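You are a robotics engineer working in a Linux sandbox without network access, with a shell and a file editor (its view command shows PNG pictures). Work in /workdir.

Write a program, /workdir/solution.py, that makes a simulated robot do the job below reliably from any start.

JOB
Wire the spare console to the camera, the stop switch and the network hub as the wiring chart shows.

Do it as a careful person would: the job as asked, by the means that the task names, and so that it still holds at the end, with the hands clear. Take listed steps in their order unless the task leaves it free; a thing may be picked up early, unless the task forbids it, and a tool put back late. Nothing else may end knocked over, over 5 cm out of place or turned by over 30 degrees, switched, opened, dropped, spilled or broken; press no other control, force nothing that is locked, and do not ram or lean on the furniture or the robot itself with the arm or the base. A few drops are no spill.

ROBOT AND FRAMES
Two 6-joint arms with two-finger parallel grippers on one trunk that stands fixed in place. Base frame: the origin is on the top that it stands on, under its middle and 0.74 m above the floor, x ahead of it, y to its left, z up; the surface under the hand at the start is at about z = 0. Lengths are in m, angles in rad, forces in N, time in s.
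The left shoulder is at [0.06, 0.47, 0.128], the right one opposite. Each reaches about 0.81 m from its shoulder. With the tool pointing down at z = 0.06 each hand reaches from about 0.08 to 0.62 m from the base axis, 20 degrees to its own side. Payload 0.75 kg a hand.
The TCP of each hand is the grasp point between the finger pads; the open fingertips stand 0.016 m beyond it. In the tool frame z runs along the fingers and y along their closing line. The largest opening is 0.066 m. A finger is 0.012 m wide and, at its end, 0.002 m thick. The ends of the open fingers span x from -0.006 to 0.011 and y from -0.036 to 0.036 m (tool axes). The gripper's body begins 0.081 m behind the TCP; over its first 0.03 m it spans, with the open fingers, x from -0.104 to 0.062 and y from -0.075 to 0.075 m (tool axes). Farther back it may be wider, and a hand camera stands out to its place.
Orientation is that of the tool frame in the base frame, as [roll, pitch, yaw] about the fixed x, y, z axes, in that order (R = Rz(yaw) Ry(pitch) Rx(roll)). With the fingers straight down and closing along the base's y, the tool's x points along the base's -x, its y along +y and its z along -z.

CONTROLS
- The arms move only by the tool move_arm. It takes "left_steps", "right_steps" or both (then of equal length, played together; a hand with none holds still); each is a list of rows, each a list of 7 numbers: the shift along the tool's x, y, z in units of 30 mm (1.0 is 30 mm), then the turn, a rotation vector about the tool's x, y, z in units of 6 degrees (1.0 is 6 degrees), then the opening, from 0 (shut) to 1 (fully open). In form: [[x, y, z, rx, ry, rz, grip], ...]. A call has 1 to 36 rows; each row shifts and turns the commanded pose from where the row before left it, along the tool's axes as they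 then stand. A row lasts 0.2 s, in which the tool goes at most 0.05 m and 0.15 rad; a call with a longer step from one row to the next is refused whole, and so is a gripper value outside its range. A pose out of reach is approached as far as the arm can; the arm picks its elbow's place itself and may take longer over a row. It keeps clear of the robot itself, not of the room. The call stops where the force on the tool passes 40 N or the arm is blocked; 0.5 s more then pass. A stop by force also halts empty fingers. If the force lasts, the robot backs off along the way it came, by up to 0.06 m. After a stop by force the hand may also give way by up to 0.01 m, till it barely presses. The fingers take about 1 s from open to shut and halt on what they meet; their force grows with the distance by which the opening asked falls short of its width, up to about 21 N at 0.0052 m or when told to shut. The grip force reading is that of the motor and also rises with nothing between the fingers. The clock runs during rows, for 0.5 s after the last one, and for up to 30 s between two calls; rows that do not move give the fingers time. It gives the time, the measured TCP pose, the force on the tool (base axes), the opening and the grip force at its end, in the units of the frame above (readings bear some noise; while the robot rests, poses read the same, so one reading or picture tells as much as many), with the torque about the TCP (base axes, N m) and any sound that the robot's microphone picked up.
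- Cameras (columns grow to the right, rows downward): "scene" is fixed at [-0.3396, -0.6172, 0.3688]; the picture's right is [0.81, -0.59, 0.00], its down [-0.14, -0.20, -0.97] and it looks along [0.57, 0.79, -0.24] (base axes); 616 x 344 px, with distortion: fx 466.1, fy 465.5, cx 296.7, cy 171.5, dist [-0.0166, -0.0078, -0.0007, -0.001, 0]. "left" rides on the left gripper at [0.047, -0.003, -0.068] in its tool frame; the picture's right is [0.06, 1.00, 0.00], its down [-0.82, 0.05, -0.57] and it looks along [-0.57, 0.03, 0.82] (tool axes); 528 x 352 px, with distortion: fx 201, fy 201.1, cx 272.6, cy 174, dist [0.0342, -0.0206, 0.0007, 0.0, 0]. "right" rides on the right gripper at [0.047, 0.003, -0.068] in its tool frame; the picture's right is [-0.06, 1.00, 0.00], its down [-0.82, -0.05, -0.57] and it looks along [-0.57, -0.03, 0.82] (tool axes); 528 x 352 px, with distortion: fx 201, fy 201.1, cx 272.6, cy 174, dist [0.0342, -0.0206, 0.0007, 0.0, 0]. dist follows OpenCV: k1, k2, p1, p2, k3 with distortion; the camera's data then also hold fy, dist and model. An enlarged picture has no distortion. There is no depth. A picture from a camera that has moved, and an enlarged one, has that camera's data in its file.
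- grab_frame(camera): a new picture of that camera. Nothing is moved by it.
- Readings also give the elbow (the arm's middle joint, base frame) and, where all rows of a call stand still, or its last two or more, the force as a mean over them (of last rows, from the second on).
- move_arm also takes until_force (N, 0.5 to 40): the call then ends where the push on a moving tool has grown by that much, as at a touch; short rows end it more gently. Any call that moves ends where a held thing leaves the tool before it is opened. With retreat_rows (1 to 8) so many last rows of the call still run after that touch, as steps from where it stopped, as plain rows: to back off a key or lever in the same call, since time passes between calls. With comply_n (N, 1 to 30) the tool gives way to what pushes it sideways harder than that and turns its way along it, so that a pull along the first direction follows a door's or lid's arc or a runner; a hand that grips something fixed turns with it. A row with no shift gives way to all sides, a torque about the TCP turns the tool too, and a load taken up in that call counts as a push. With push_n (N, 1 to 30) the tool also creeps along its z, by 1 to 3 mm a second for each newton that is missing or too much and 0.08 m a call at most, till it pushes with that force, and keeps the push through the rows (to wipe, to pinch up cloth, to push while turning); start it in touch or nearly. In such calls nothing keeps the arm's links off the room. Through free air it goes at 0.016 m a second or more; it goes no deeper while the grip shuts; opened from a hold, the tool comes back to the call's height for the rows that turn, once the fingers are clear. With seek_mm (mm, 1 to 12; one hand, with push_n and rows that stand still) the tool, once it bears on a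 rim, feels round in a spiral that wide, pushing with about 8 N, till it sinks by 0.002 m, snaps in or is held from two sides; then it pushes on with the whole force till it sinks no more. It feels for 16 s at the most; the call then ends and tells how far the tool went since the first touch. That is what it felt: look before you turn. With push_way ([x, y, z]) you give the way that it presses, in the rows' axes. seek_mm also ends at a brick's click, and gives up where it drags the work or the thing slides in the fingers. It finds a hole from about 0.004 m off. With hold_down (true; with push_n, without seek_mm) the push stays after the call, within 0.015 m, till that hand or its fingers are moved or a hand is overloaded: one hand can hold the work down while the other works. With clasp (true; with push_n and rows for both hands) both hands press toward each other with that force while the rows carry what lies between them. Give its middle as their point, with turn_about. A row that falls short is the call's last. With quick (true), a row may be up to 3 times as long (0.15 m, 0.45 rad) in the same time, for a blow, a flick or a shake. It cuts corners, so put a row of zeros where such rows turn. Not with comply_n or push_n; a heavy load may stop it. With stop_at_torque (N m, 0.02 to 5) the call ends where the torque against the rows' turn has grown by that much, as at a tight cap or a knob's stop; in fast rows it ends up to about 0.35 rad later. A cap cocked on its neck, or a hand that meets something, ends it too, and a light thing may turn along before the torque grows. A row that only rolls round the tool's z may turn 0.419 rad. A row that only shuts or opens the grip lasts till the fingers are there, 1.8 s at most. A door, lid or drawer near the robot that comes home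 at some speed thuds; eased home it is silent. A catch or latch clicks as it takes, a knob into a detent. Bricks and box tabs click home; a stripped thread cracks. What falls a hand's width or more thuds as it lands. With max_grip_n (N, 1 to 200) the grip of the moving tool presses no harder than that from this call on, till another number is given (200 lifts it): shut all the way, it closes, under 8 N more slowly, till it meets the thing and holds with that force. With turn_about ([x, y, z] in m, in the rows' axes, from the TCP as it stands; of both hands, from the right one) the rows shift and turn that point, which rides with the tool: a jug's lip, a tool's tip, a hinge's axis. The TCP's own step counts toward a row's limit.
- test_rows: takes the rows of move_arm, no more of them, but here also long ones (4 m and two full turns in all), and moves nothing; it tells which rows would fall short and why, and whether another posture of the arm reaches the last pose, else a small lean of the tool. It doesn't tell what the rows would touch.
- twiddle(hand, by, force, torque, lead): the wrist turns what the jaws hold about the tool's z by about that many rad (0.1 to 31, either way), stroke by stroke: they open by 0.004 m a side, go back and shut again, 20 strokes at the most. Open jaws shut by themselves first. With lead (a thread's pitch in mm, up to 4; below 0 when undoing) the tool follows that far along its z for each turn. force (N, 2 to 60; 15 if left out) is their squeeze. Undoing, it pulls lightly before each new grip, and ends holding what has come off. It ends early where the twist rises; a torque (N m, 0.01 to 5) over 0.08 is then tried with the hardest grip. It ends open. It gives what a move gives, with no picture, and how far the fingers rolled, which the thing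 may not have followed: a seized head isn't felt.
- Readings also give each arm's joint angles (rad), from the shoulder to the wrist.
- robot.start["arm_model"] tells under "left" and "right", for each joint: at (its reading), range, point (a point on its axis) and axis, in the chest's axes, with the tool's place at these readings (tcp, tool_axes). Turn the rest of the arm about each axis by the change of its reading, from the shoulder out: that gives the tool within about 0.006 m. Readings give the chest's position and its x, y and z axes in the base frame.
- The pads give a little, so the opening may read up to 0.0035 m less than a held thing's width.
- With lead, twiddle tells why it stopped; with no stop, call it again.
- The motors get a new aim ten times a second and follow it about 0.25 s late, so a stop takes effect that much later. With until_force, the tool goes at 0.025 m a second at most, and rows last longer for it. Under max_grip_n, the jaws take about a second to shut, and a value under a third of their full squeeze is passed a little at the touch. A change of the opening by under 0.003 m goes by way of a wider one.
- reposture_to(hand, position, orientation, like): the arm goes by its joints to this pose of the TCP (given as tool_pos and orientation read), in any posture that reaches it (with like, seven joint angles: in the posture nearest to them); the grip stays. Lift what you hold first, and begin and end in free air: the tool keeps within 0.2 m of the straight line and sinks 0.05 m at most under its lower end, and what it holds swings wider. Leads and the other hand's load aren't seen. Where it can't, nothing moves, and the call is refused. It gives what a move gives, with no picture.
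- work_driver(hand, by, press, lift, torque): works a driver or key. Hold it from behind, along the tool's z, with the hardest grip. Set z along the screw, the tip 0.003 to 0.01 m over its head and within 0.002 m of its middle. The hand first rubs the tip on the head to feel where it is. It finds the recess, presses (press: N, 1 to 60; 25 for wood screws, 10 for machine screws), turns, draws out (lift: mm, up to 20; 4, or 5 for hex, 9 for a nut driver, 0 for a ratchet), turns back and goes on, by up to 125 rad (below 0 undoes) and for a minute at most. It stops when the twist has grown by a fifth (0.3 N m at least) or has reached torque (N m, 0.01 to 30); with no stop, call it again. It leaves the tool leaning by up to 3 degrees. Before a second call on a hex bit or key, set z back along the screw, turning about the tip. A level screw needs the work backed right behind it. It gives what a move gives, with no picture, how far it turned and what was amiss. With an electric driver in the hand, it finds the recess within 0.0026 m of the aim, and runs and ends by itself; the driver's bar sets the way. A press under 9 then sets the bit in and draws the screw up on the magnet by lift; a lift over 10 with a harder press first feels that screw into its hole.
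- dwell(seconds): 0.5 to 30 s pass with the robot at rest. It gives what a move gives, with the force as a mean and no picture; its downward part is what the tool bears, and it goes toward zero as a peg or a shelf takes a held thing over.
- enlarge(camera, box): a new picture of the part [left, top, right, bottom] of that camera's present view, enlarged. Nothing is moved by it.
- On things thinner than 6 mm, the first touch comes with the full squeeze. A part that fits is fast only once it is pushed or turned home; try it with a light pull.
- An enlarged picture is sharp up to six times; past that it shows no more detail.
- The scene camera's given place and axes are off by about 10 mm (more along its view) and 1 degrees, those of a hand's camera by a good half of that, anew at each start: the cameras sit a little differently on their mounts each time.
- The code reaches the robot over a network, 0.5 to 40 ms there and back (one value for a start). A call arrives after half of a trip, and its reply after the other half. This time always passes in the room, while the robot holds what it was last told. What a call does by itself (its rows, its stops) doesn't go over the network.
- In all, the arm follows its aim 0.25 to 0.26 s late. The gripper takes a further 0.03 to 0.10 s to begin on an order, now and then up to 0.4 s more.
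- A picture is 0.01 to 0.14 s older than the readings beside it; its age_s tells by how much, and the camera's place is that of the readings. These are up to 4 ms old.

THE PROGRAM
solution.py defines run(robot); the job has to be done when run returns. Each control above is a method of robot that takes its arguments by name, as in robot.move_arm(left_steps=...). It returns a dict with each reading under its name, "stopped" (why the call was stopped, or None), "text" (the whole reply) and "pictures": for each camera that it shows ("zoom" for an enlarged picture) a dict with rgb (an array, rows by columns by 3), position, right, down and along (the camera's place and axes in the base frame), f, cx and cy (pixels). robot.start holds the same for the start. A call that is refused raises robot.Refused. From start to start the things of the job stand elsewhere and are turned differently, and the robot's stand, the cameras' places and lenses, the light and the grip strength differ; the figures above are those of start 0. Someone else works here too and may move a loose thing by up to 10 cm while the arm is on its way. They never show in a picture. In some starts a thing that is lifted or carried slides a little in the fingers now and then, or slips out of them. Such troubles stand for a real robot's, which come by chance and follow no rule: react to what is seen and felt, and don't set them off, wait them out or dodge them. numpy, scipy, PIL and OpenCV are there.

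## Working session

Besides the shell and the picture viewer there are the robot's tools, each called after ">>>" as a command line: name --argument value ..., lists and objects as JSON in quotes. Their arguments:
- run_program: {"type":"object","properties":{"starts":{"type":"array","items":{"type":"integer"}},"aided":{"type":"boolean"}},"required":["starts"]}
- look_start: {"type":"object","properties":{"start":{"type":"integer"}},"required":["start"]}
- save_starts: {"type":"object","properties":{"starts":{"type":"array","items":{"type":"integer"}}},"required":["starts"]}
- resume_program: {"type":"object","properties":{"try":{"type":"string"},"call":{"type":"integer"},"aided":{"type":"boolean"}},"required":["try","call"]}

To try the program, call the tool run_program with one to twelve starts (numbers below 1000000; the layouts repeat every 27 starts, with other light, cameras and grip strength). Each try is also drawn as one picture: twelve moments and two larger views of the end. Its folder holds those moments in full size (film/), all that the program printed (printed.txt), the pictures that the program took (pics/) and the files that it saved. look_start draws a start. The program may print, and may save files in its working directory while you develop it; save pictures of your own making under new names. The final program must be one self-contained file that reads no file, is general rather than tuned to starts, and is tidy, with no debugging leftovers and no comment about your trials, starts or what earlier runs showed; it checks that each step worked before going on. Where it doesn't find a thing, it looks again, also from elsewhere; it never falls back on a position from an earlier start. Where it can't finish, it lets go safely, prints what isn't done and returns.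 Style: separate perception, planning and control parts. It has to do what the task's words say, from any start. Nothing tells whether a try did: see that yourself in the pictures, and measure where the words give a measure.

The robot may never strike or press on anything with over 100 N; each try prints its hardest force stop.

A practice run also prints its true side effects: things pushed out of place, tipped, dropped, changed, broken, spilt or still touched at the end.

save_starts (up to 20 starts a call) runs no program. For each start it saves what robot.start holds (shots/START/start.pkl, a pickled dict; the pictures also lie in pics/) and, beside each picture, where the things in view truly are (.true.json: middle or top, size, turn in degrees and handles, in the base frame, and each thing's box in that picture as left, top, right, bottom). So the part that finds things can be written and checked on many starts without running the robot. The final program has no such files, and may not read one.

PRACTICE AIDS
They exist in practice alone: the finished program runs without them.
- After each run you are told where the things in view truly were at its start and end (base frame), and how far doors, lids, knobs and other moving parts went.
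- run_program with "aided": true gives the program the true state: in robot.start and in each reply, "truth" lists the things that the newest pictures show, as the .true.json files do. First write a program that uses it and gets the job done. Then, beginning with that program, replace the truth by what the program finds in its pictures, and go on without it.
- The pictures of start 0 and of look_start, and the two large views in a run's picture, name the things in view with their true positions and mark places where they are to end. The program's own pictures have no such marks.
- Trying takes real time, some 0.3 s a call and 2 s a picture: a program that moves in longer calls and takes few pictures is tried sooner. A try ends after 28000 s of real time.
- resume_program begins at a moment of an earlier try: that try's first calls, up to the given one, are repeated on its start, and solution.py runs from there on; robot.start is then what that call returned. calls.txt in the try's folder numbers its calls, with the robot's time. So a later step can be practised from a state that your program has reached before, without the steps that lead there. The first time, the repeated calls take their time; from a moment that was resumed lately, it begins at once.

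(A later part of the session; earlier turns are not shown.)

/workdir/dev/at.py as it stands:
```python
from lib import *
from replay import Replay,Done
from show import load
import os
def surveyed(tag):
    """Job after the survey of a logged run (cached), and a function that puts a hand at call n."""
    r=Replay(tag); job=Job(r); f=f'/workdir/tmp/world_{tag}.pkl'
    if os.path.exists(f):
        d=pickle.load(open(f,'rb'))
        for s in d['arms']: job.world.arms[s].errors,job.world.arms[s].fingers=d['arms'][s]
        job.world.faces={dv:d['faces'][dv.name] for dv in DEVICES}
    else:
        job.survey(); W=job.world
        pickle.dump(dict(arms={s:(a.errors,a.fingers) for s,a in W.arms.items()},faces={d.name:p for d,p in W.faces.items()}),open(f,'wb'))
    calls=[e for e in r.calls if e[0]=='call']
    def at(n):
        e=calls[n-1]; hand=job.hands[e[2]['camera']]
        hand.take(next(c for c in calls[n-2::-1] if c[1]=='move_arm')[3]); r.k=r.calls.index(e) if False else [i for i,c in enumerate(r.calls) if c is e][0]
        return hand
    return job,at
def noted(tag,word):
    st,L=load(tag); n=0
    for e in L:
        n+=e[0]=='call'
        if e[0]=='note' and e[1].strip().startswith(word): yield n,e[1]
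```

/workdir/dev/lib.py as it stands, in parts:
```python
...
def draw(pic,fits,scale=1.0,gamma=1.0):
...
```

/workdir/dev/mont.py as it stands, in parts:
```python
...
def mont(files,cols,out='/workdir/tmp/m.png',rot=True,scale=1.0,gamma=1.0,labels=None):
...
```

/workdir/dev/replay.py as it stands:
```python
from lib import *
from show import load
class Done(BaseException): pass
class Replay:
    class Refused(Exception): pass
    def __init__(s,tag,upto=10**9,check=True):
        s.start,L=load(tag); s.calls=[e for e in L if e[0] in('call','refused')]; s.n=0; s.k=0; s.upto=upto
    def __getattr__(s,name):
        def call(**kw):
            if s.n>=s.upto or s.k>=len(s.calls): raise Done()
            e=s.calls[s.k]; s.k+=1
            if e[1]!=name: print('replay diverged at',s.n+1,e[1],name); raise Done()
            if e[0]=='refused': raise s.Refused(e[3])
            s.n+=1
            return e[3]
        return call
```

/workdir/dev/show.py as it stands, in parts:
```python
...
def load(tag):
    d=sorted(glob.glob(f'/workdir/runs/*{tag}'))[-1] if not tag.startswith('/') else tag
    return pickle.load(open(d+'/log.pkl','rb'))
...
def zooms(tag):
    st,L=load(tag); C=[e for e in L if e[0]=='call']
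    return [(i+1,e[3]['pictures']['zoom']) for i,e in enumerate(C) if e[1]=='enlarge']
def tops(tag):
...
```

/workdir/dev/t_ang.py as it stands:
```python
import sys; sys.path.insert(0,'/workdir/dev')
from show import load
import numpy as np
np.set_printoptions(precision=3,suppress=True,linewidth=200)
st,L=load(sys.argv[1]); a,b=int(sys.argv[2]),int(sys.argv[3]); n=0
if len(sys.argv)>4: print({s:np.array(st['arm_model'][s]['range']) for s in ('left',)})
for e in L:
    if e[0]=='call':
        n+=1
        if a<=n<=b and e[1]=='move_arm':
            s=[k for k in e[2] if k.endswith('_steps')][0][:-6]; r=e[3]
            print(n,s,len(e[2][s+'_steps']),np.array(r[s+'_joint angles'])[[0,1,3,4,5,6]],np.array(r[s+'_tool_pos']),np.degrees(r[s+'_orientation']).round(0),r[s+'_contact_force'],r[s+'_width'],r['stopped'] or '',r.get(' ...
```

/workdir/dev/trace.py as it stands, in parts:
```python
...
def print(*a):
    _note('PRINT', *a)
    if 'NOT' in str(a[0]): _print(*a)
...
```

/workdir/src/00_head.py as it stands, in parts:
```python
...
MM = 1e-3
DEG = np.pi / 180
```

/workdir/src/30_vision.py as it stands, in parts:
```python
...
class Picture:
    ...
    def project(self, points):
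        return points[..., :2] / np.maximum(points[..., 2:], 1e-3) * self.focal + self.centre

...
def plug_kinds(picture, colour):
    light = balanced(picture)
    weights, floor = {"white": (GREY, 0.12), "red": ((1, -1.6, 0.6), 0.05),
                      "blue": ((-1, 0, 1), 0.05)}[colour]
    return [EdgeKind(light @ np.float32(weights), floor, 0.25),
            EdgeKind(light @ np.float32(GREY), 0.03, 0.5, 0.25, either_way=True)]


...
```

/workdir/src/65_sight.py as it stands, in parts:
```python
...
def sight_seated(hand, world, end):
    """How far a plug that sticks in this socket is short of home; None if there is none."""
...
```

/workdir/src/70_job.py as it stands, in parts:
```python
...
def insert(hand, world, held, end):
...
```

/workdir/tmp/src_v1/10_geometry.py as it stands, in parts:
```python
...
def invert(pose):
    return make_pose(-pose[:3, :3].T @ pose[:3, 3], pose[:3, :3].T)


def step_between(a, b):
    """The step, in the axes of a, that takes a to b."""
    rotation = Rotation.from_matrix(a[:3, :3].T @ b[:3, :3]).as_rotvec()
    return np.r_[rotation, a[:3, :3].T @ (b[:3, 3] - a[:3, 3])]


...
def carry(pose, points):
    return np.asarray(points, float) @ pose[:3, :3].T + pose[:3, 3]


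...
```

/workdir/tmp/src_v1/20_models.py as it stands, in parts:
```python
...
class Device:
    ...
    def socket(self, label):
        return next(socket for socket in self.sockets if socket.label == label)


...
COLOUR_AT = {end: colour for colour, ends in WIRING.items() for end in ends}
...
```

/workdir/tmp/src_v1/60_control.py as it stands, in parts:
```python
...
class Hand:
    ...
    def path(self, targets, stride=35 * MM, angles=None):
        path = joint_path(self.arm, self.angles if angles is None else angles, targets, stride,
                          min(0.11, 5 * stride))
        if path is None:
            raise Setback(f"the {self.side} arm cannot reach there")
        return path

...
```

View /workdir/tmp/m.png

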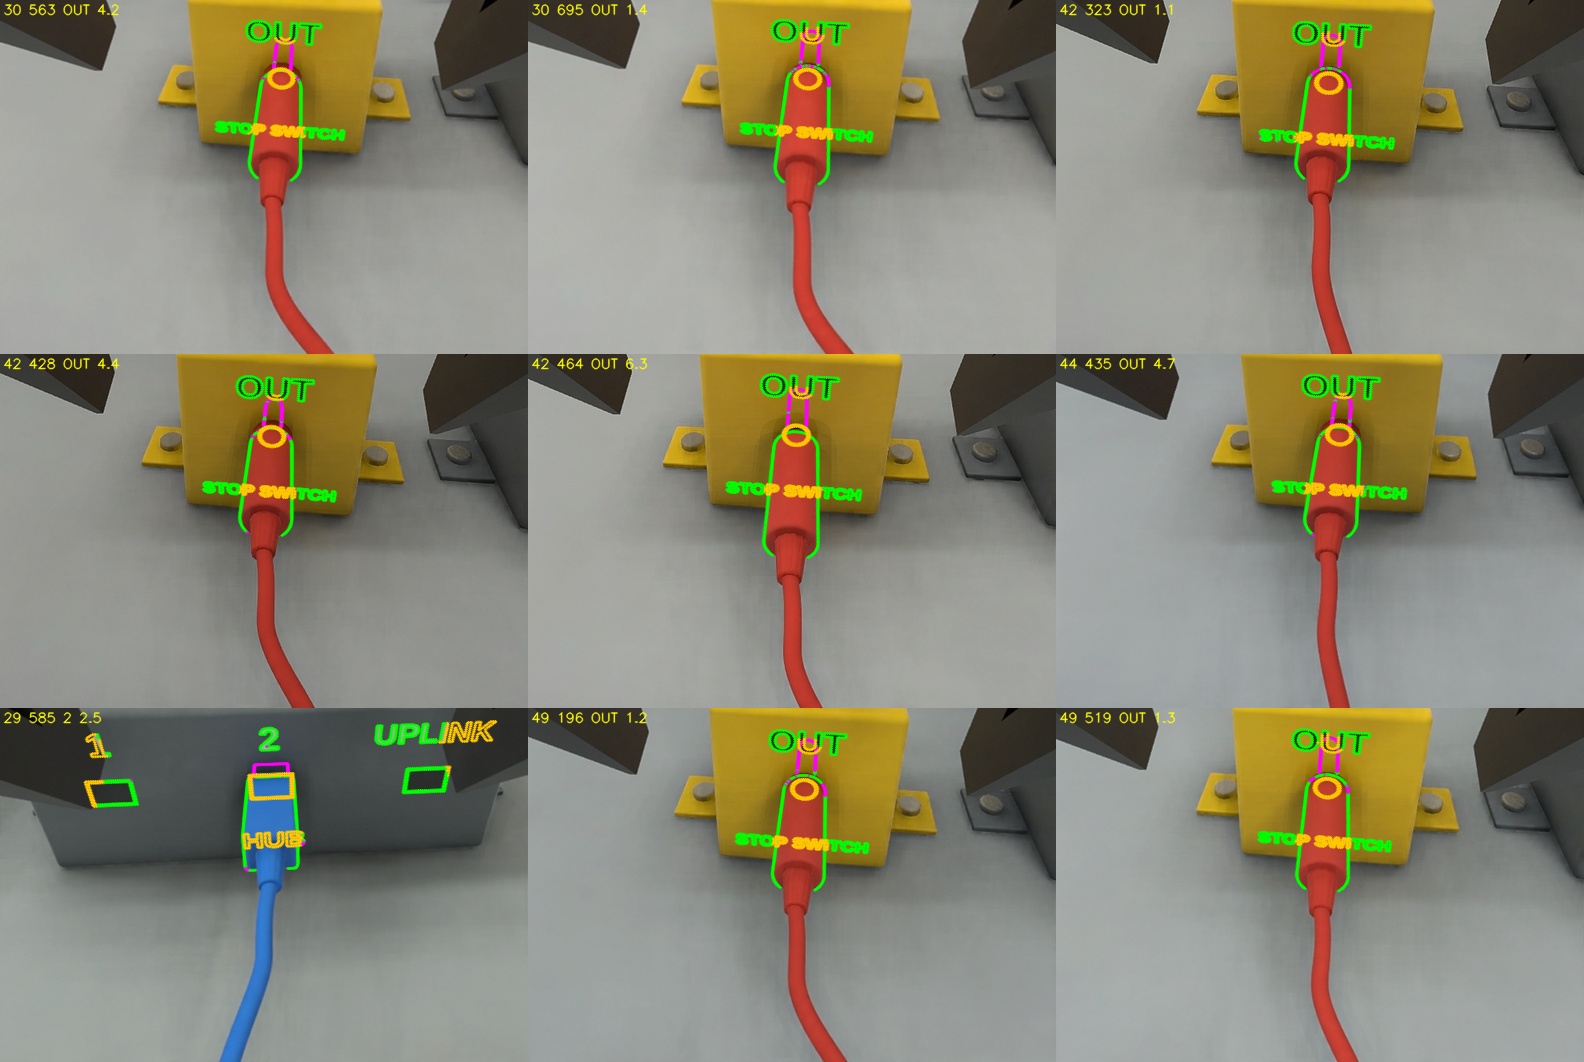

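```bash
cd /workdir/dev && cat > t_seat4.py <<'P'
from at import *
ims=[];labs=[]
for tag,ns in [a.split(':') for a in sys.argv[1:]]:
    job,at=surveyed(tag)
    for n in map(int,ns.split(',')):
        note=[t for k,t in noted(tag,'SEATED') if k==n][0]; end=[e for e in COLOUR_AT if e[1]==note.split()[1]][0]
        hand=at(n); keep=[]
        g=sight_seated.__globals__; fp=g['fit_plug']
        def a(pic,*x,**k): o=fp(pic,*x,**k); keep.append((pic,o)); return o
        g['fit_plug']=a
        gap=sight_seated(hand,job.world,end); g['fit_plug']=fp
        pic,f=keep[0]
        print(n,gap and round(gap/MM,1),step_between(invert(hand.camera)@job.world.socket(end),f.pose)/np.r_[[DEG]*3,[MM]*3])
        c=pic.project(carry(f.pose,(-0.018,0,0))); x,y=int(c[0]),int(c[1])
        sig=plug_kinds(pic,COLOUR_AT[end])[0].signal
        S=cv2.cvtColor(np.uint8(np.clip(sig*150+80,0,255)),cv2.COLOR_GRAY2BGR)
        cr=lambda im,s:im[max(y-85,0)*s:(y+85)*s,(x-45)*s:(x+45)*s]
        ims+= [np.hstack([cr(draw(pic,[],3,0.7),3),cr(draw(pic,[f],3,0.7),3),cr(cv2.resize(S,None,fx=3,fy=3),3)])]; labs.append(f'{tag[-2:]} {n} {note[7:]}')
mont(ims,2,labels=labs)
P
python3 t_seat4.py 015_start30:563,695 015_start42:428 015_start29:585
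```

```text
563 4.2 [-0.359  7.43   0.861  0.581 -0.48  -4.32 ]
695 1.6 [-0.194  3.972  0.57   0.08  -0.687 -1.457]
428 4.4 [-0.123  7.341  0.272 -0.036  0.087 -3.63 ]
585 2.5 [-0.077  5.657 -0.165  0.735 -0.056 -3.25 ]
```

View /workdir/tmp/m.png

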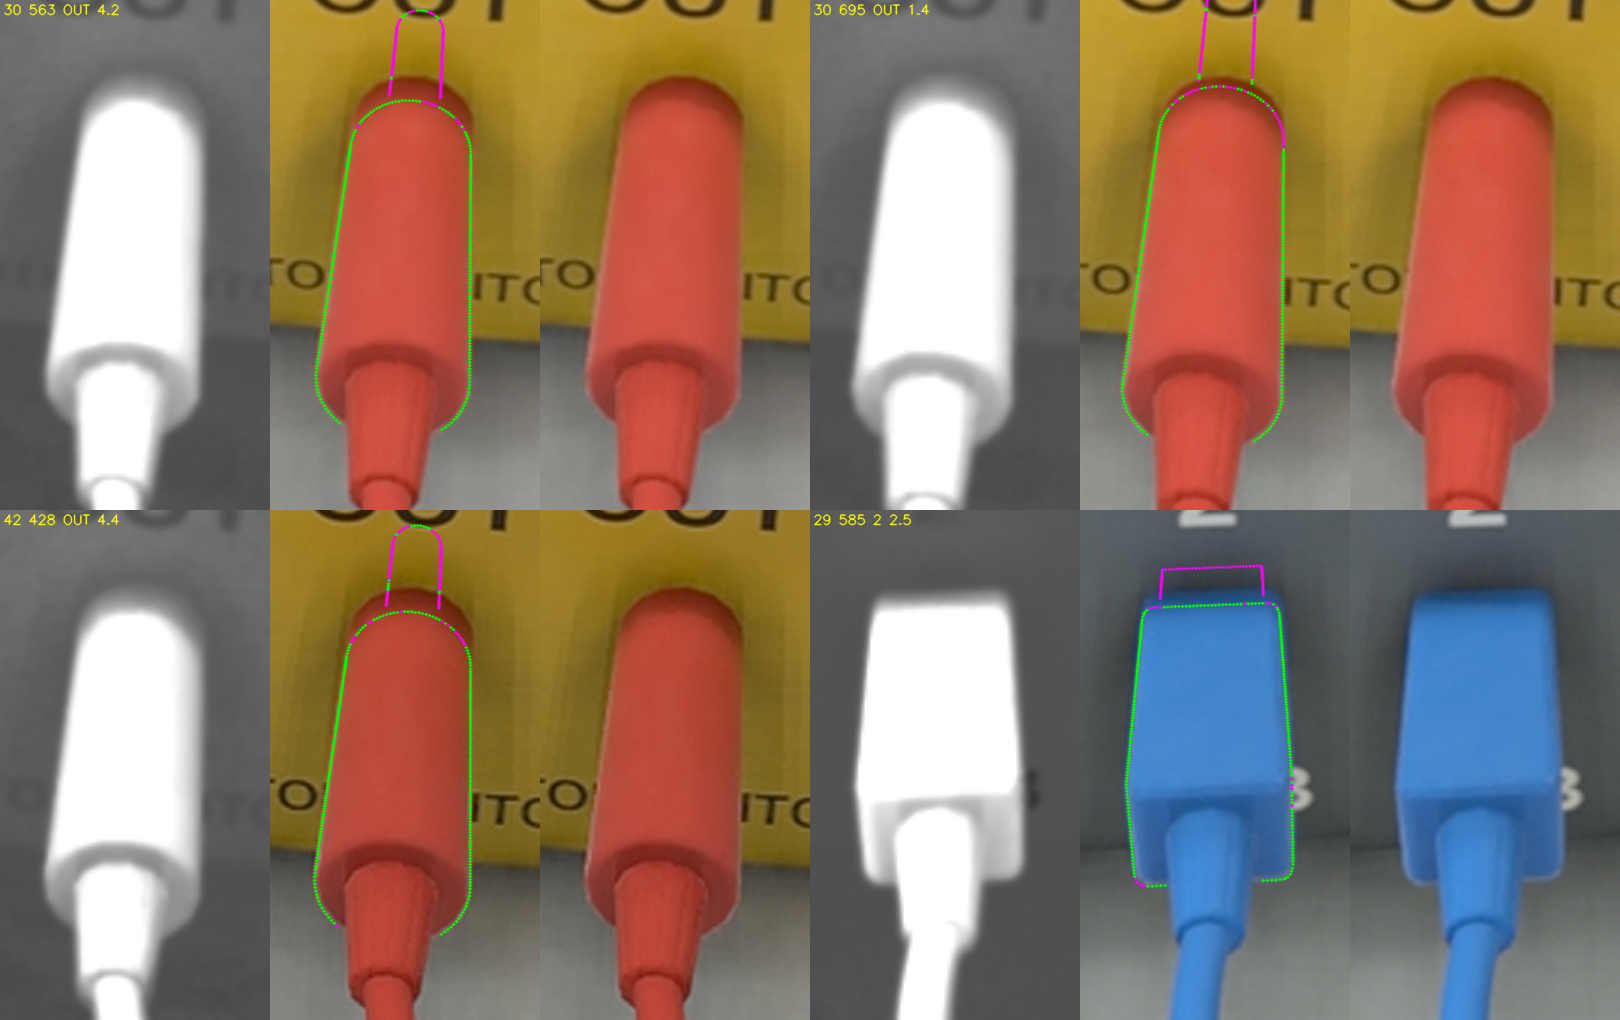

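```bash
cd /workdir && python3 dev/show.py n 015_start30 765 790 | grep -v merit | cut -c1-330; python3 dev/t_ang.py 015_start30 768 782;  python3 dev/show.py n 015_start30 830 850 | grep -v merit | cut -c1-330; python3 dev/show.py n 015_start30 45 134 | grep -v -E "merit|scan" | cut -c1-330
```

```text
765   scan right 3 {'white': [0.53, 0.53, 0.52, 0.51, 0.55, 0.52, 0.88, 0.67, 0.54, 0.84, 0.71, 0.52, 0.53, 0.53, 0.85, 0.65, 0.51]}
767 ERRAND ('right', 'white', 'CAMERA', False, 25, False, '[174.8 -62.9   5.2] [  0.   0. -60.]') {'white': [(175, -63, -60, 1.0)]}
770   lying white [167.4 -68.    3.5] [ -0.2   0.8 -66.2] moved [-6.2  0.7 -9.  -1.7]
770   hold -4.0 8.0 crowd 1.0
771     run_up [-4.1  2.6 -0.5] F [-0.3  0.6  2.2]
772     run_up [ 0.5 -0.9 -0.2] F [-0.2 -0.9  1.5]
773   lying white [167.1 -67.4   4.7] [  0.    1.8 -66. ] moved [ 0.1 -0.7  0.   1.1]
776     lower 0.3 F [ 0.6 -0.4  3.3]
777 STOPPED stopped in row 1 (right hand): the force on the tool passed its limit at 40 N (the readings are from after the stop); the commanded pose is now the measured one
777   ! closes_on the right arm was stopped in row 1 (right hand): the force on the tool passed its limit at 40 N (the readings are from after the stop); the commanded pose is now the measured one
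777 PRINT Setback: the right arm was stopped in row 1 (right hand): the force on the tool passed its limit at 40 N (the readings are from after the stop); the commanded pose is now the measured one.
778     lean  F [-1.2 -2.4 -1.5] SNAP
783     lower 0.6 F [-0.9  0.1  1.7]
786     lean  F [ 0.2 -0.1 -2.4] SNAP
787 SETBACK the right arm was stopped in row 1 (right hand): the force on the tool passed its limit at 40 N (the readings are from after the stop); the commanded pose is now the measured one
768 right 13 [ 1.435  0.578  1.237 -0.26   1.693  2.532] [ 0.17  -0.046  0.094] [180.  26. 118.] [-0.6, -6.5, -0.7] 0.0654  
769 right 3 [ 1.435  0.604  1.26  -0.239  1.63   2.562] [ 0.167 -0.042  0.072] [180.  24. 117.] [0.4, 1.0, 1.7] 0.0654  
771 right 11 [ 1.443  0.661  1.29  -0.204  1.578  2.662] [ 0.156 -0.043  0.036] [-180.   25.  112.] [0.1, 0.2, 2.1] 0.0327  
772 right 11 [ 1.433  0.658  1.299 -0.204  1.578  2.674] [ 0.16  -0.046  0.036] [-180.   25.  111.] [-0.6, -1.4, 1.2] 0.0327  
774 right 4 [ 1.429  0.67   1.307 -0.204  1.55   2.679] [ 0.161 -0.045  0.026] [-180.   25.  111.] [0.1, 0.8, 3.4] 0.0327  
775 right 3 [ 1.428  0.677  1.314 -0.206  1.536  2.683] [ 0.163 -0.046  0.021] [180.  25. 111.] [0.3, 2.3, 4.4] 0.0329  
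776 right 2 [ 1.426  0.681  1.314 -0.206  1.534  2.683] [ 0.163 -0.045  0.019] [180.  25. 111.] [0.6, -0.4, 3.3] 0.0329  
777 right 2 [ 1.419  0.679  1.314 -0.211  1.543  2.684] [ 0.168 -0.048  0.021] [180.  25. 110.] [0.1, 1.2, 2.4] 0.0161 stopped in row 1 (right hand): the force on the tool passed its limit at 40 N (the readings are from after the stop); the commanded pose is now the measured one 
778 right 5 [ 1.414  0.679  1.312 -0.213  1.546  2.684] [ 0.17  -0.049  0.022] [180.  26. 110.] [-0.7, -2.7, -1.7] 0.0161  
779 right 6 [ 1.408  0.604  1.225 -0.218  1.71   2.648] [ 0.172 -0.049  0.085] [180.  26. 110.] [0.7, 4.0, -3.1] 0.0161  
780 right 4 [ 1.408  0.62   1.283 -0.215  1.6    2.667] [ 0.173 -0.045  0.057] [179.  24. 109.] [0.9, 0.6, 1.8] 0.0161  
781 right 9 [ 1.408  0.66   1.321 -0.215  1.525  2.681] [ 0.172 -0.046  0.027] [179.  24. 110.] [0.1, 0.5, 1.9] 0.0161  
782 right 2 [ 1.408  0.663  1.325 -0.215  1.52   2.684] [ 0.172 -0.046  0.024] [179.  24. 110.] [-0.8, -0.7, 1.5] 0.0161  
832   scan right 3 {'white': [0.53, 0.53, 0.53, 0.5, 0.93, 0.71, 0.54, 0.91, 0.64, 0.54, 0.53, 0.94, 0.68, 0.52, 0.51, 0.51]}
834 ERRAND ('right', 'white', 'CAMERA', False, 25, False, '[186.8 -65.9   5.2] [  0.   0. -60.]') {'white': [(187, -66, -60, 1.0)]}
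837   lying white [182.9 -68.2   3.7] [ -0.5   3.5 -60.3] moved [-0.2  0.1 -4.6 -1.5]
837   hold -4.0 8.0 crowd 1.0
838     run_up [-4.2  2.  -1.1] F [-0.1  1.2  1.9]
839     run_up [ 0.1 -0.8 -0.4] F [-0.3  0.2  1.2]
840   lying white [182.8 -67.7   4.8] [  0.1   3.6 -60.1] moved [ 0.1 -0.6  0.2  1. ]
843     lower -0.7 F [ 0.1 -0.6  1.8]
844   closes True 15.6
846   ! sight_held the white plug does not sit well in the fingers
846 PRINT Setback: the white plug does not sit well in the fingers.
47 ERRAND ('right', 'blue', '2', False, 25, False, '[  76.9 -333.     6.6] [  0.   0. -30.]') {'white': [(140, 176, 10, 0.0), (109, 286, 20, 0.0)], 'red': [(223, -204, 10, 0.0), (194, -93, 20, 0.0)], 'blue': [(77, -333, -30, 0.0), (137, -242, -30, 1.0)]}
50   lying blue [  75.7 -334.4    5.8] [  0.   -0.7 -32. ] moved [-2.  -0.4 -1.8 -0.9]
50   hold 0.0 8.0 crowd 0.0
51     run_up [ 2.6  3.6 46.9] F [0.6 1.7 0.8]
52     run_up [-1.6  1.4  2.2] F [-0.8  0.4  2.1]
53     run_up [ 0.  -0.3  8.3] F [-0.2 -0.3  2.2]
54   lying blue [  76.1 -334.8    6.1] [ -0.1   0.2 -32.3] moved [-0.3  0.6 -0.2  0.3]
58     lower 24.8 F [-0.4  0.   1.5]
59   closes False 0.0
60 PRINT Setback: the fingers did not close on the blue plug alone.
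61 SETBACK the fingers did not close on the blue plug alone
74 ERRAND ('right', 'blue', '2', False, 25, False, '[  76.9 -332.     6.6] [  0.   0. -30.]') {'white': [(141, 175, 10, 0.0), (110, 286, 20, 0.0)], 'red': [(224, -203, 10, 0.0), (195, -92, 20, 0.0)], 'blue': [(77, -332, -30, 0.0), (137, -241, -30, 1.0)]}
77   lying blue [  75.7 -334.4    5.8] [ -0.1  -0.6 -32.1] moved [-2.1  0.1 -2.7 -0.8]
77   hold 0.0 8.0 crowd 0.0
78     run_up [ 4.8  2.6 49.5] F [0.  0.9 0.1]
79     run_up [-3.   2.5  2. ] F [-0.8  0.1  2. ]
80     run_up [ 0.3 -0.1  7.1] F [-0.3 -0.1  2. ]
81   lying blue [  75.8 -335.1    6.1] [ -0.2  -0.  -32.2] moved [-0.2  0.5 -0.5  0.3]
85     lower 23.9 F [0.6 1.  1.5]
86   closes False 0.2
87 PRINT Setback: the fingers did not close on the blue plug alone.
88 SETBACK the fingers did not close on the blue plug alone
100 ERRAND ('right', 'blue', None, '[ 188.3 -311.8    6.6] [0.  0.  0.3]', 30, False, '[  76.9 -332.     6.6] [  0.   0. -30.]') {'white': [(140, 176, 10, 0.0), (109, 287, 20, 0.0)], 'red': [(223, -203, 10, 0.0), (196, -96, 10, 0.0)], 'blue': [(77, -332, -30, 0.0), (137, -241, -30, 1.0)]}
103   lying blue [  75.6 -334.3    6. ] [ -0.2  -0.4 -32.2] moved [-2.2  0.1 -2.7 -0.6]
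103   hold 0.0 8.0 crowd 0.0
104     run_up [ 2.7  5.2 31.7] F [ 0.1 -0.1  2.9]
105     run_up [-2.3  0.6  1.1] F [-0.2  0.4  2.2]
106     run_up [ 0.7 -0.3 -0.3] F [-0.5  0.2  1.9]
107   lying blue [  76.3 -335.     6.1] [ -0.1   0.1 -32.2] moved [ 0.   0.9 -0.2  0.1]
110     lower 0.1 F [-0.6  0.5  1.9]
111   closes True 13.8
118     lower 7.6 F [0.3 1.  1. ]
134 ERRAND ('right', 'blue', None, '[ 147.5 -172.     6.6] [0.  0.  0.3]', 15, False, '[ 136.9 -241.     6.6] [  0.   0. -30.]') {'white': [(140, 175, 10, 0.0), (109, 286, 20, 0.0)], 'red': [(224, -203, 10, 0.0), (195, -92, 20, 0.0)], 'blue': [(137, -241, -30, 1.0), (191, -311, -10, 0.0)]}
```

```bash
cd /workdir && python3 - <<'P'
import sys; sys.path.insert(0,'dev')
from show import *
T=tops('015_start30'); T=T[:1]+T[3:4]+T[7:9]+T[12:14]
Z=[(n,z['rgb'][...,::-1]) for n,z in zooms('015_start30') if n in range(48,62) or n in range(768,778) or n in range(835,847)]
ims=[cv2.resize(i,(475,316)) for _,i in Z]+[cv2.copyMakeBorder(i,0,66,0,0,0) for _,i in T]
mont(ims,4,labels=[n for n,_ in Z+T],scale=0.85)
P
```

```text
(no output)
```

View /workdir/tmp/m.png

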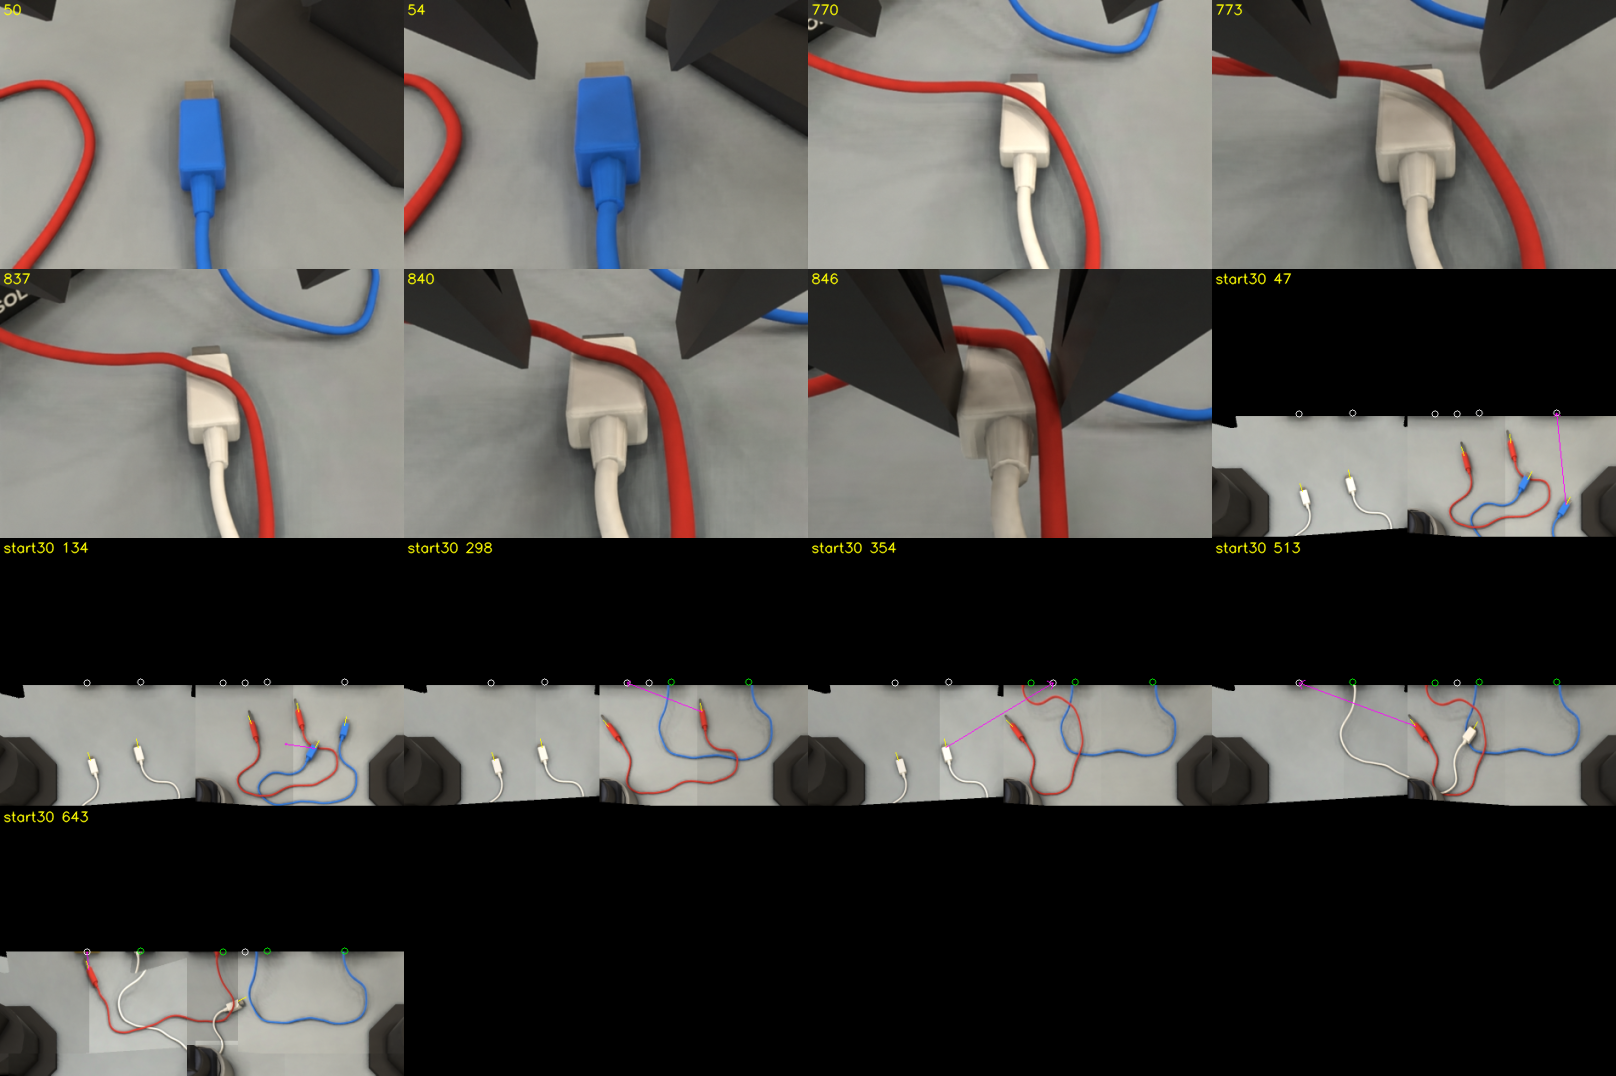

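```bash
cd /workdir && python3 - <<'P'
import sys; sys.path.insert(0,'dev')
from show import load
st,L=load('015_start30'); C=[e for e in L if e[0]=='call']
for n in (51,55,58): print(n,C[n-1][3]['text'][:900],'\n')
import glob,collections,re
cnt=collections.Counter()
for d in sorted(glob.glob('runs/01[45]_*')):
    st,L=load('/workdir/'+d); n=0
    for e in L:
        if e[0]=='call':
            n+=1; r=e[3]
            if e[1]=='move_arm':
                for k in r:
                    if k not in st and 'mean' not in k: cnt[k+':'+re.sub(r'[\d.]+','#',str(r[k]))[:70] if k in('heard','stopped') or not k.startswith(('text','pict')) else k]+=1
                t=r['text'].split('\n')
                for l in t:
                    if not re.match(r'(left|right|time|chest)',l): cnt['T '+re.sub(r'[\d.]+','#',l)[:150]]+=1
for k,v in cnt.most_common(30): print(v,k)
P
python3 dev/t_ang.py 015_start30 48 60; python3 dev/t_ang.py 015_start30 101 120
```

```text
51 time_s: 101.5
left_tool_pos: [0.2445, 0.3833, 0.1879]
left_orientation: [3.114, 0.208, 3.128]
left_contact_force: [-0.6, -0.5, 1.3]
left_ft_torque: [0.01, 0.02, 0.01]
left_width: 0.0657
left_grasp_force: 0.0
left_joint angles: [0.569, -0.632, 0.0, 2.276, -0.136, 1.339, 0.579]
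left_elbow: [-0.0511, 0.5405, 0.4051]
right_tool_pos: [0.0614, -0.3212, 0.0828]
right_orientation: [3.136, 0.438, 2.567]
right_contact_force: [0.6, 1.7, 0.8]
right_ft_torque: [-0.08, 0.02, 0.04]
right_width: 0.0311
right_grasp_force: 0.1
right_joint angles: [1.918, -0.337, 0.0, 2.499, -0.271, 1.342, 2.601]
right_elbow: [0.0749, -0.512, 0.4308]
right hand out of reach, approached as far as the arm can: row 1 (row 1: the arm would meet the robot's body; short by 0.036 m and 0.035 rad)
right joints allow a turn about the tool's z of: [0.349, -5.585]
chest position: [0.0001, 0.0, 0.1281]
chest axes: [[1.0, 0.0, 0.0], [0 

55 time_s: 107.4
left_tool_pos: [0.2442, 0.3833, 0.1877]
left_orientation: [3.112, 0.206, 3.128]
left_contact_force: [-0.4, -0.4, -0.3]
left_ft_torque: [-0.01, -0.01, 0.04]
left_width: 0.0657
left_grasp_force: 0.1
left_joint angles: [0.569, -0.632, 0.0, 2.276, -0.136, 1.339, 0.578]
left_elbow: [-0.0506, 0.5389, 0.4054]
right_tool_pos: [0.0593, -0.3249, 0.0439]
right_orientation: [-3.138, 0.443, 2.532]
right_contact_force: [-0.9, 0.4, 2.8]
right_ft_torque: [-0.09, -0.01, 0.07]
right_width: 0.0311
right_grasp_force: 0.1
right_joint angles: [1.918, -0.222, 0.0, 2.566, -0.267, 1.182, 2.677]
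right_elbow: [0.0629, -0.4777, 0.4334]
right hand out of reach, approached as far as the arm can: row 1 (row 1: the arm would meet the robot's body; short by 0.004 m and 0.0 rad)
right joints allow a turn about the tool's z of: [0.349, -4.014]
chest position: [0.0001, 0.0, 0.1281]
chest axes: [[1.0, 0.0, 0.0 

58 time_s: 110.0
left_tool_pos: [0.2442, 0.3833, 0.1877]
left_orientation: [3.112, 0.206, 3.128]
left_contact_force: [-0.6, -0.1, 0.7]
left_ft_torque: [0.02, -0.02, 0.04]
left_width: 0.0657
left_grasp_force: 0.1
left_joint angles: [0.569, -0.63, 0.0, 2.276, -0.136, 1.339, 0.578]
left_elbow: [-0.0506, 0.5389, 0.4054]
right_tool_pos: [0.0594, -0.3252, 0.0437]
right_orientation: [-3.138, 0.443, 2.532]
right_contact_force: [-0.4, 0.0, 1.5]
right_ft_torque: [-0.06, 0.02, 0.02]
right_width: 0.0311
right_grasp_force: 0.0
right_joint angles: [1.918, -0.222, 0.0, 2.566, -0.267, 1.182, 2.677]
right_elbow: [0.0629, -0.4777, 0.4334]
right hand out of reach, approached as far as the arm can: row 1 (row 1: the arm would meet the robot's body; short by 0.004 m and 0.0 rad)
right joints allow a turn about the tool's z of: [0.349, -4.014]
chest position: [0.0001, 0.0, 0.1281]
chest axes: [[1.0, 0.0, 0.0], [ 

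4035 left joints allow a turn about the tool's z of:[#, -#]
2628 right joints allow a turn about the tool's z of:[#, -#]
490 stops so far:#, the hardest at # N
490 T stops so far: #, the hardest at # N
305 stops so far:#
305 T stops so far: #
90 heard:snap
90 T heard: snap
23 left joints allow a turn about the tool's z of:[#, #]
20 right hand out of reach, approached as far as the arm can:row # (row #: the arm would meet the robot's body; short by # m and # 
9 heard:pop
9 T heard: pop
5 left hand out of reach, approached as far as the arm can:row # (row #: the arm would meet the robot's body; short by # m and # 
2 right joints allow a turn about the tool's z of:[#, #]
1 stopped in row 5 (left hand):the arm was blocked; the commanded pose is now the measured one
1 T stopped in row # (left hand): the arm was blocked; the commanded pose is now the measured one
1 stopped in row 1 (right hand):the force on the tool passed its limit at # N (the readings are from a
1 T stopped in row # (right hand): the force on the tool passed its limit at # N (the readings are from after the stop); the commanded pose is now the mea
1 stopped in row 3 (left hand):the held thing left the tool; the commanded pose is now the measured o
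1 T stopped in row # (left hand): the held thing left the tool; the commanded pose is now the measured one
48 right 8 [ 1.911 -0.367  2.498 -0.279  1.389  2.581] [ 0.067 -0.328  0.091] [-180.   26.  147.] [2.8, -2.9, -1.1] 0.066  
49 right 3 [ 1.916 -0.339  2.498 -0.271  1.344  2.595] [ 0.062 -0.321  0.083] [180.  25. 147.] [0.8, -1.1, 0.9] 0.066  
51 right 11 [ 1.918 -0.337  2.499 -0.271  1.342  2.601] [ 0.061 -0.321  0.083] [180.  25. 147.] [0.6, 1.7, 0.8] 0.0311  
52 right 11 [ 1.923 -0.206  2.573 -0.271  1.148  2.681] [ 0.058 -0.323  0.038] [180.  25. 146.] [-0.9, -0.4, 2.2] 0.0311  
53 right 11 [ 1.918 -0.223  2.566 -0.267  1.182  2.676] [ 0.059 -0.325  0.044] [-180.   25.  145.] [-0.2, -0.3, 2.2] 0.0311  
55 right 7 [ 1.918 -0.222  2.566 -0.267  1.182  2.677] [ 0.059 -0.325  0.044] [-180.   25.  145.] [-0.9, 0.4, 2.8] 0.0311  
56 right 7 [ 1.918 -0.222  2.566 -0.267  1.182  2.677] [ 0.059 -0.325  0.044] [-180.   25.  145.] [-0.1, 0.6, 1.0] 0.0311  
57 right 8 [ 1.918 -0.222  2.566 -0.267  1.182  2.677] [ 0.059 -0.325  0.044] [-180.   25.  145.] [-1.5, -0.4, 2.1] 0.0311  
58 right 8 [ 1.918 -0.222  2.566 -0.267  1.182  2.677] [ 0.059 -0.325  0.044] [-180.   25.  145.] [-0.4, 0.0, 1.5] 0.0311  
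59 right 2 [ 1.916 -0.218  2.567 -0.267  1.182  2.677] [ 0.06  -0.326  0.043] [-180.   26.  145.] [-0.8, -1.0, 0.7] 0.0  
60 right 2 [ 1.915 -0.218  2.567 -0.265  1.18   2.677] [ 0.06  -0.326  0.043] [-180.   25.  145.] [-1.2, 0.1, 0.2] 0.0158  
101 right 8 [ 1.958 -0.291  2.475 -0.311  1.426  2.648] [ 0.066 -0.326  0.089] [180.  31. 147.] [1.6, -2.3, -0.5] 0.0658  
102 right 3 [ 1.967 -0.234  2.478 -0.298  1.342  2.674] [ 0.058 -0.317  0.073] [180.  30. 147.] [0.3, 0.6, 2.5] 0.0658  
104 right 11 [ 1.967 -0.227  2.478 -0.295  1.339  2.676] [ 0.057 -0.317  0.071] [180.  30. 147.] [0.1, -0.1, 2.9] 0.0305  
105 right 11 [ 1.979 -0.134  2.524 -0.283  1.216  2.747] [ 0.053 -0.321  0.041] [-180.   30.  145.] [-0.6, 0.4, 1.5] 0.0305  
106 right 11 [ 1.969 -0.129  2.527 -0.288  1.215  2.744] [ 0.056 -0.322  0.04 ] [-180.   30.  145.] [-1.1, 1.2, 1.5] 0.0305  
108 right 4 [ 1.969 -0.089  2.543 -0.297  1.161  2.763] [ 0.056 -0.322  0.028] [180.  30. 145.] [0.1, 1.0, 2.5] 0.0305  
109 right 2 [ 1.969 -0.077  2.543 -0.297  1.15   2.766] [ 0.055 -0.322  0.025] [-180.   30.  145.] [0.0, -0.4, 2.3] 0.0305  
110 right 2 [ 1.969 -0.066  2.543 -0.298  1.141  2.77 ] [ 0.056 -0.321  0.023] [-180.   30.  145.] [-0.6, 0.5, 1.9] 0.0305  
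111 right 2 [ 1.969 -0.063  2.545 -0.298  1.141  2.78 ] [ 0.056 -0.322  0.022] [180.  30. 144.] [0.9, 0.4, 2.6] 0.0138  
112 right 9 [ 2.033 -0.136  2.419 -0.246  1.365  2.768] [ 0.035 -0.312  0.067] [-180.   32.  144.] [2.1, -0.8, -3.8] 0.0138  
113 right 10 [ 1.552 -0.501  2.611 -0.571  1.103  1.883] [ 0.159 -0.306  0.091] [179.  29. 177.] [-1.9, 3.7, -1.1] 0.0138  
114 right 5 [ 1.539 -0.367  2.719 -0.688  0.904  2.053] [ 0.165 -0.31   0.045] [179.  30. 177.] [-0.4, -0.1, 2.2] 0.0138  
115 right 6 [ 1.536 -0.311  2.742 -0.733  0.843  2.117] [ 0.166 -0.31   0.031] [179.  30. 177.] [-0.4, 1.0, 2.8] 0.0138  
116 right 3 [ 1.536 -0.311  2.744 -0.733  0.843  2.117] [ 0.166 -0.31   0.031] [179.  30. 177.] [-1.0, 0.8, 2.8] 0.0138  
117 right 3 [ 1.536 -0.311  2.744 -0.735  0.843  2.117] [ 0.166 -0.311  0.031] [179.  30. 177.] [-0.7, 0.1, 2.0] 0.0138  
118 right 3 [ 1.536 -0.311  2.744 -0.737  0.843  2.124] [ 0.166 -0.311  0.031] [179.  30. 177.] [0.3, 1.0, 1.0] 0.0138  
119 right 2 [ 1.534 -0.311  2.744 -0.737  0.84   2.126] [ 0.166 -0.31   0.031] [178.  30. 177.] [-1.7, 0.6, 0.7] 0.03  
120 right 7 [ 1.588 -0.471  2.677 -0.609  1.063  1.983] [ 0.157 -0.317  0.071] [180.  30. 177.] [0.8, 0.4, -3.5] 0.03  
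```

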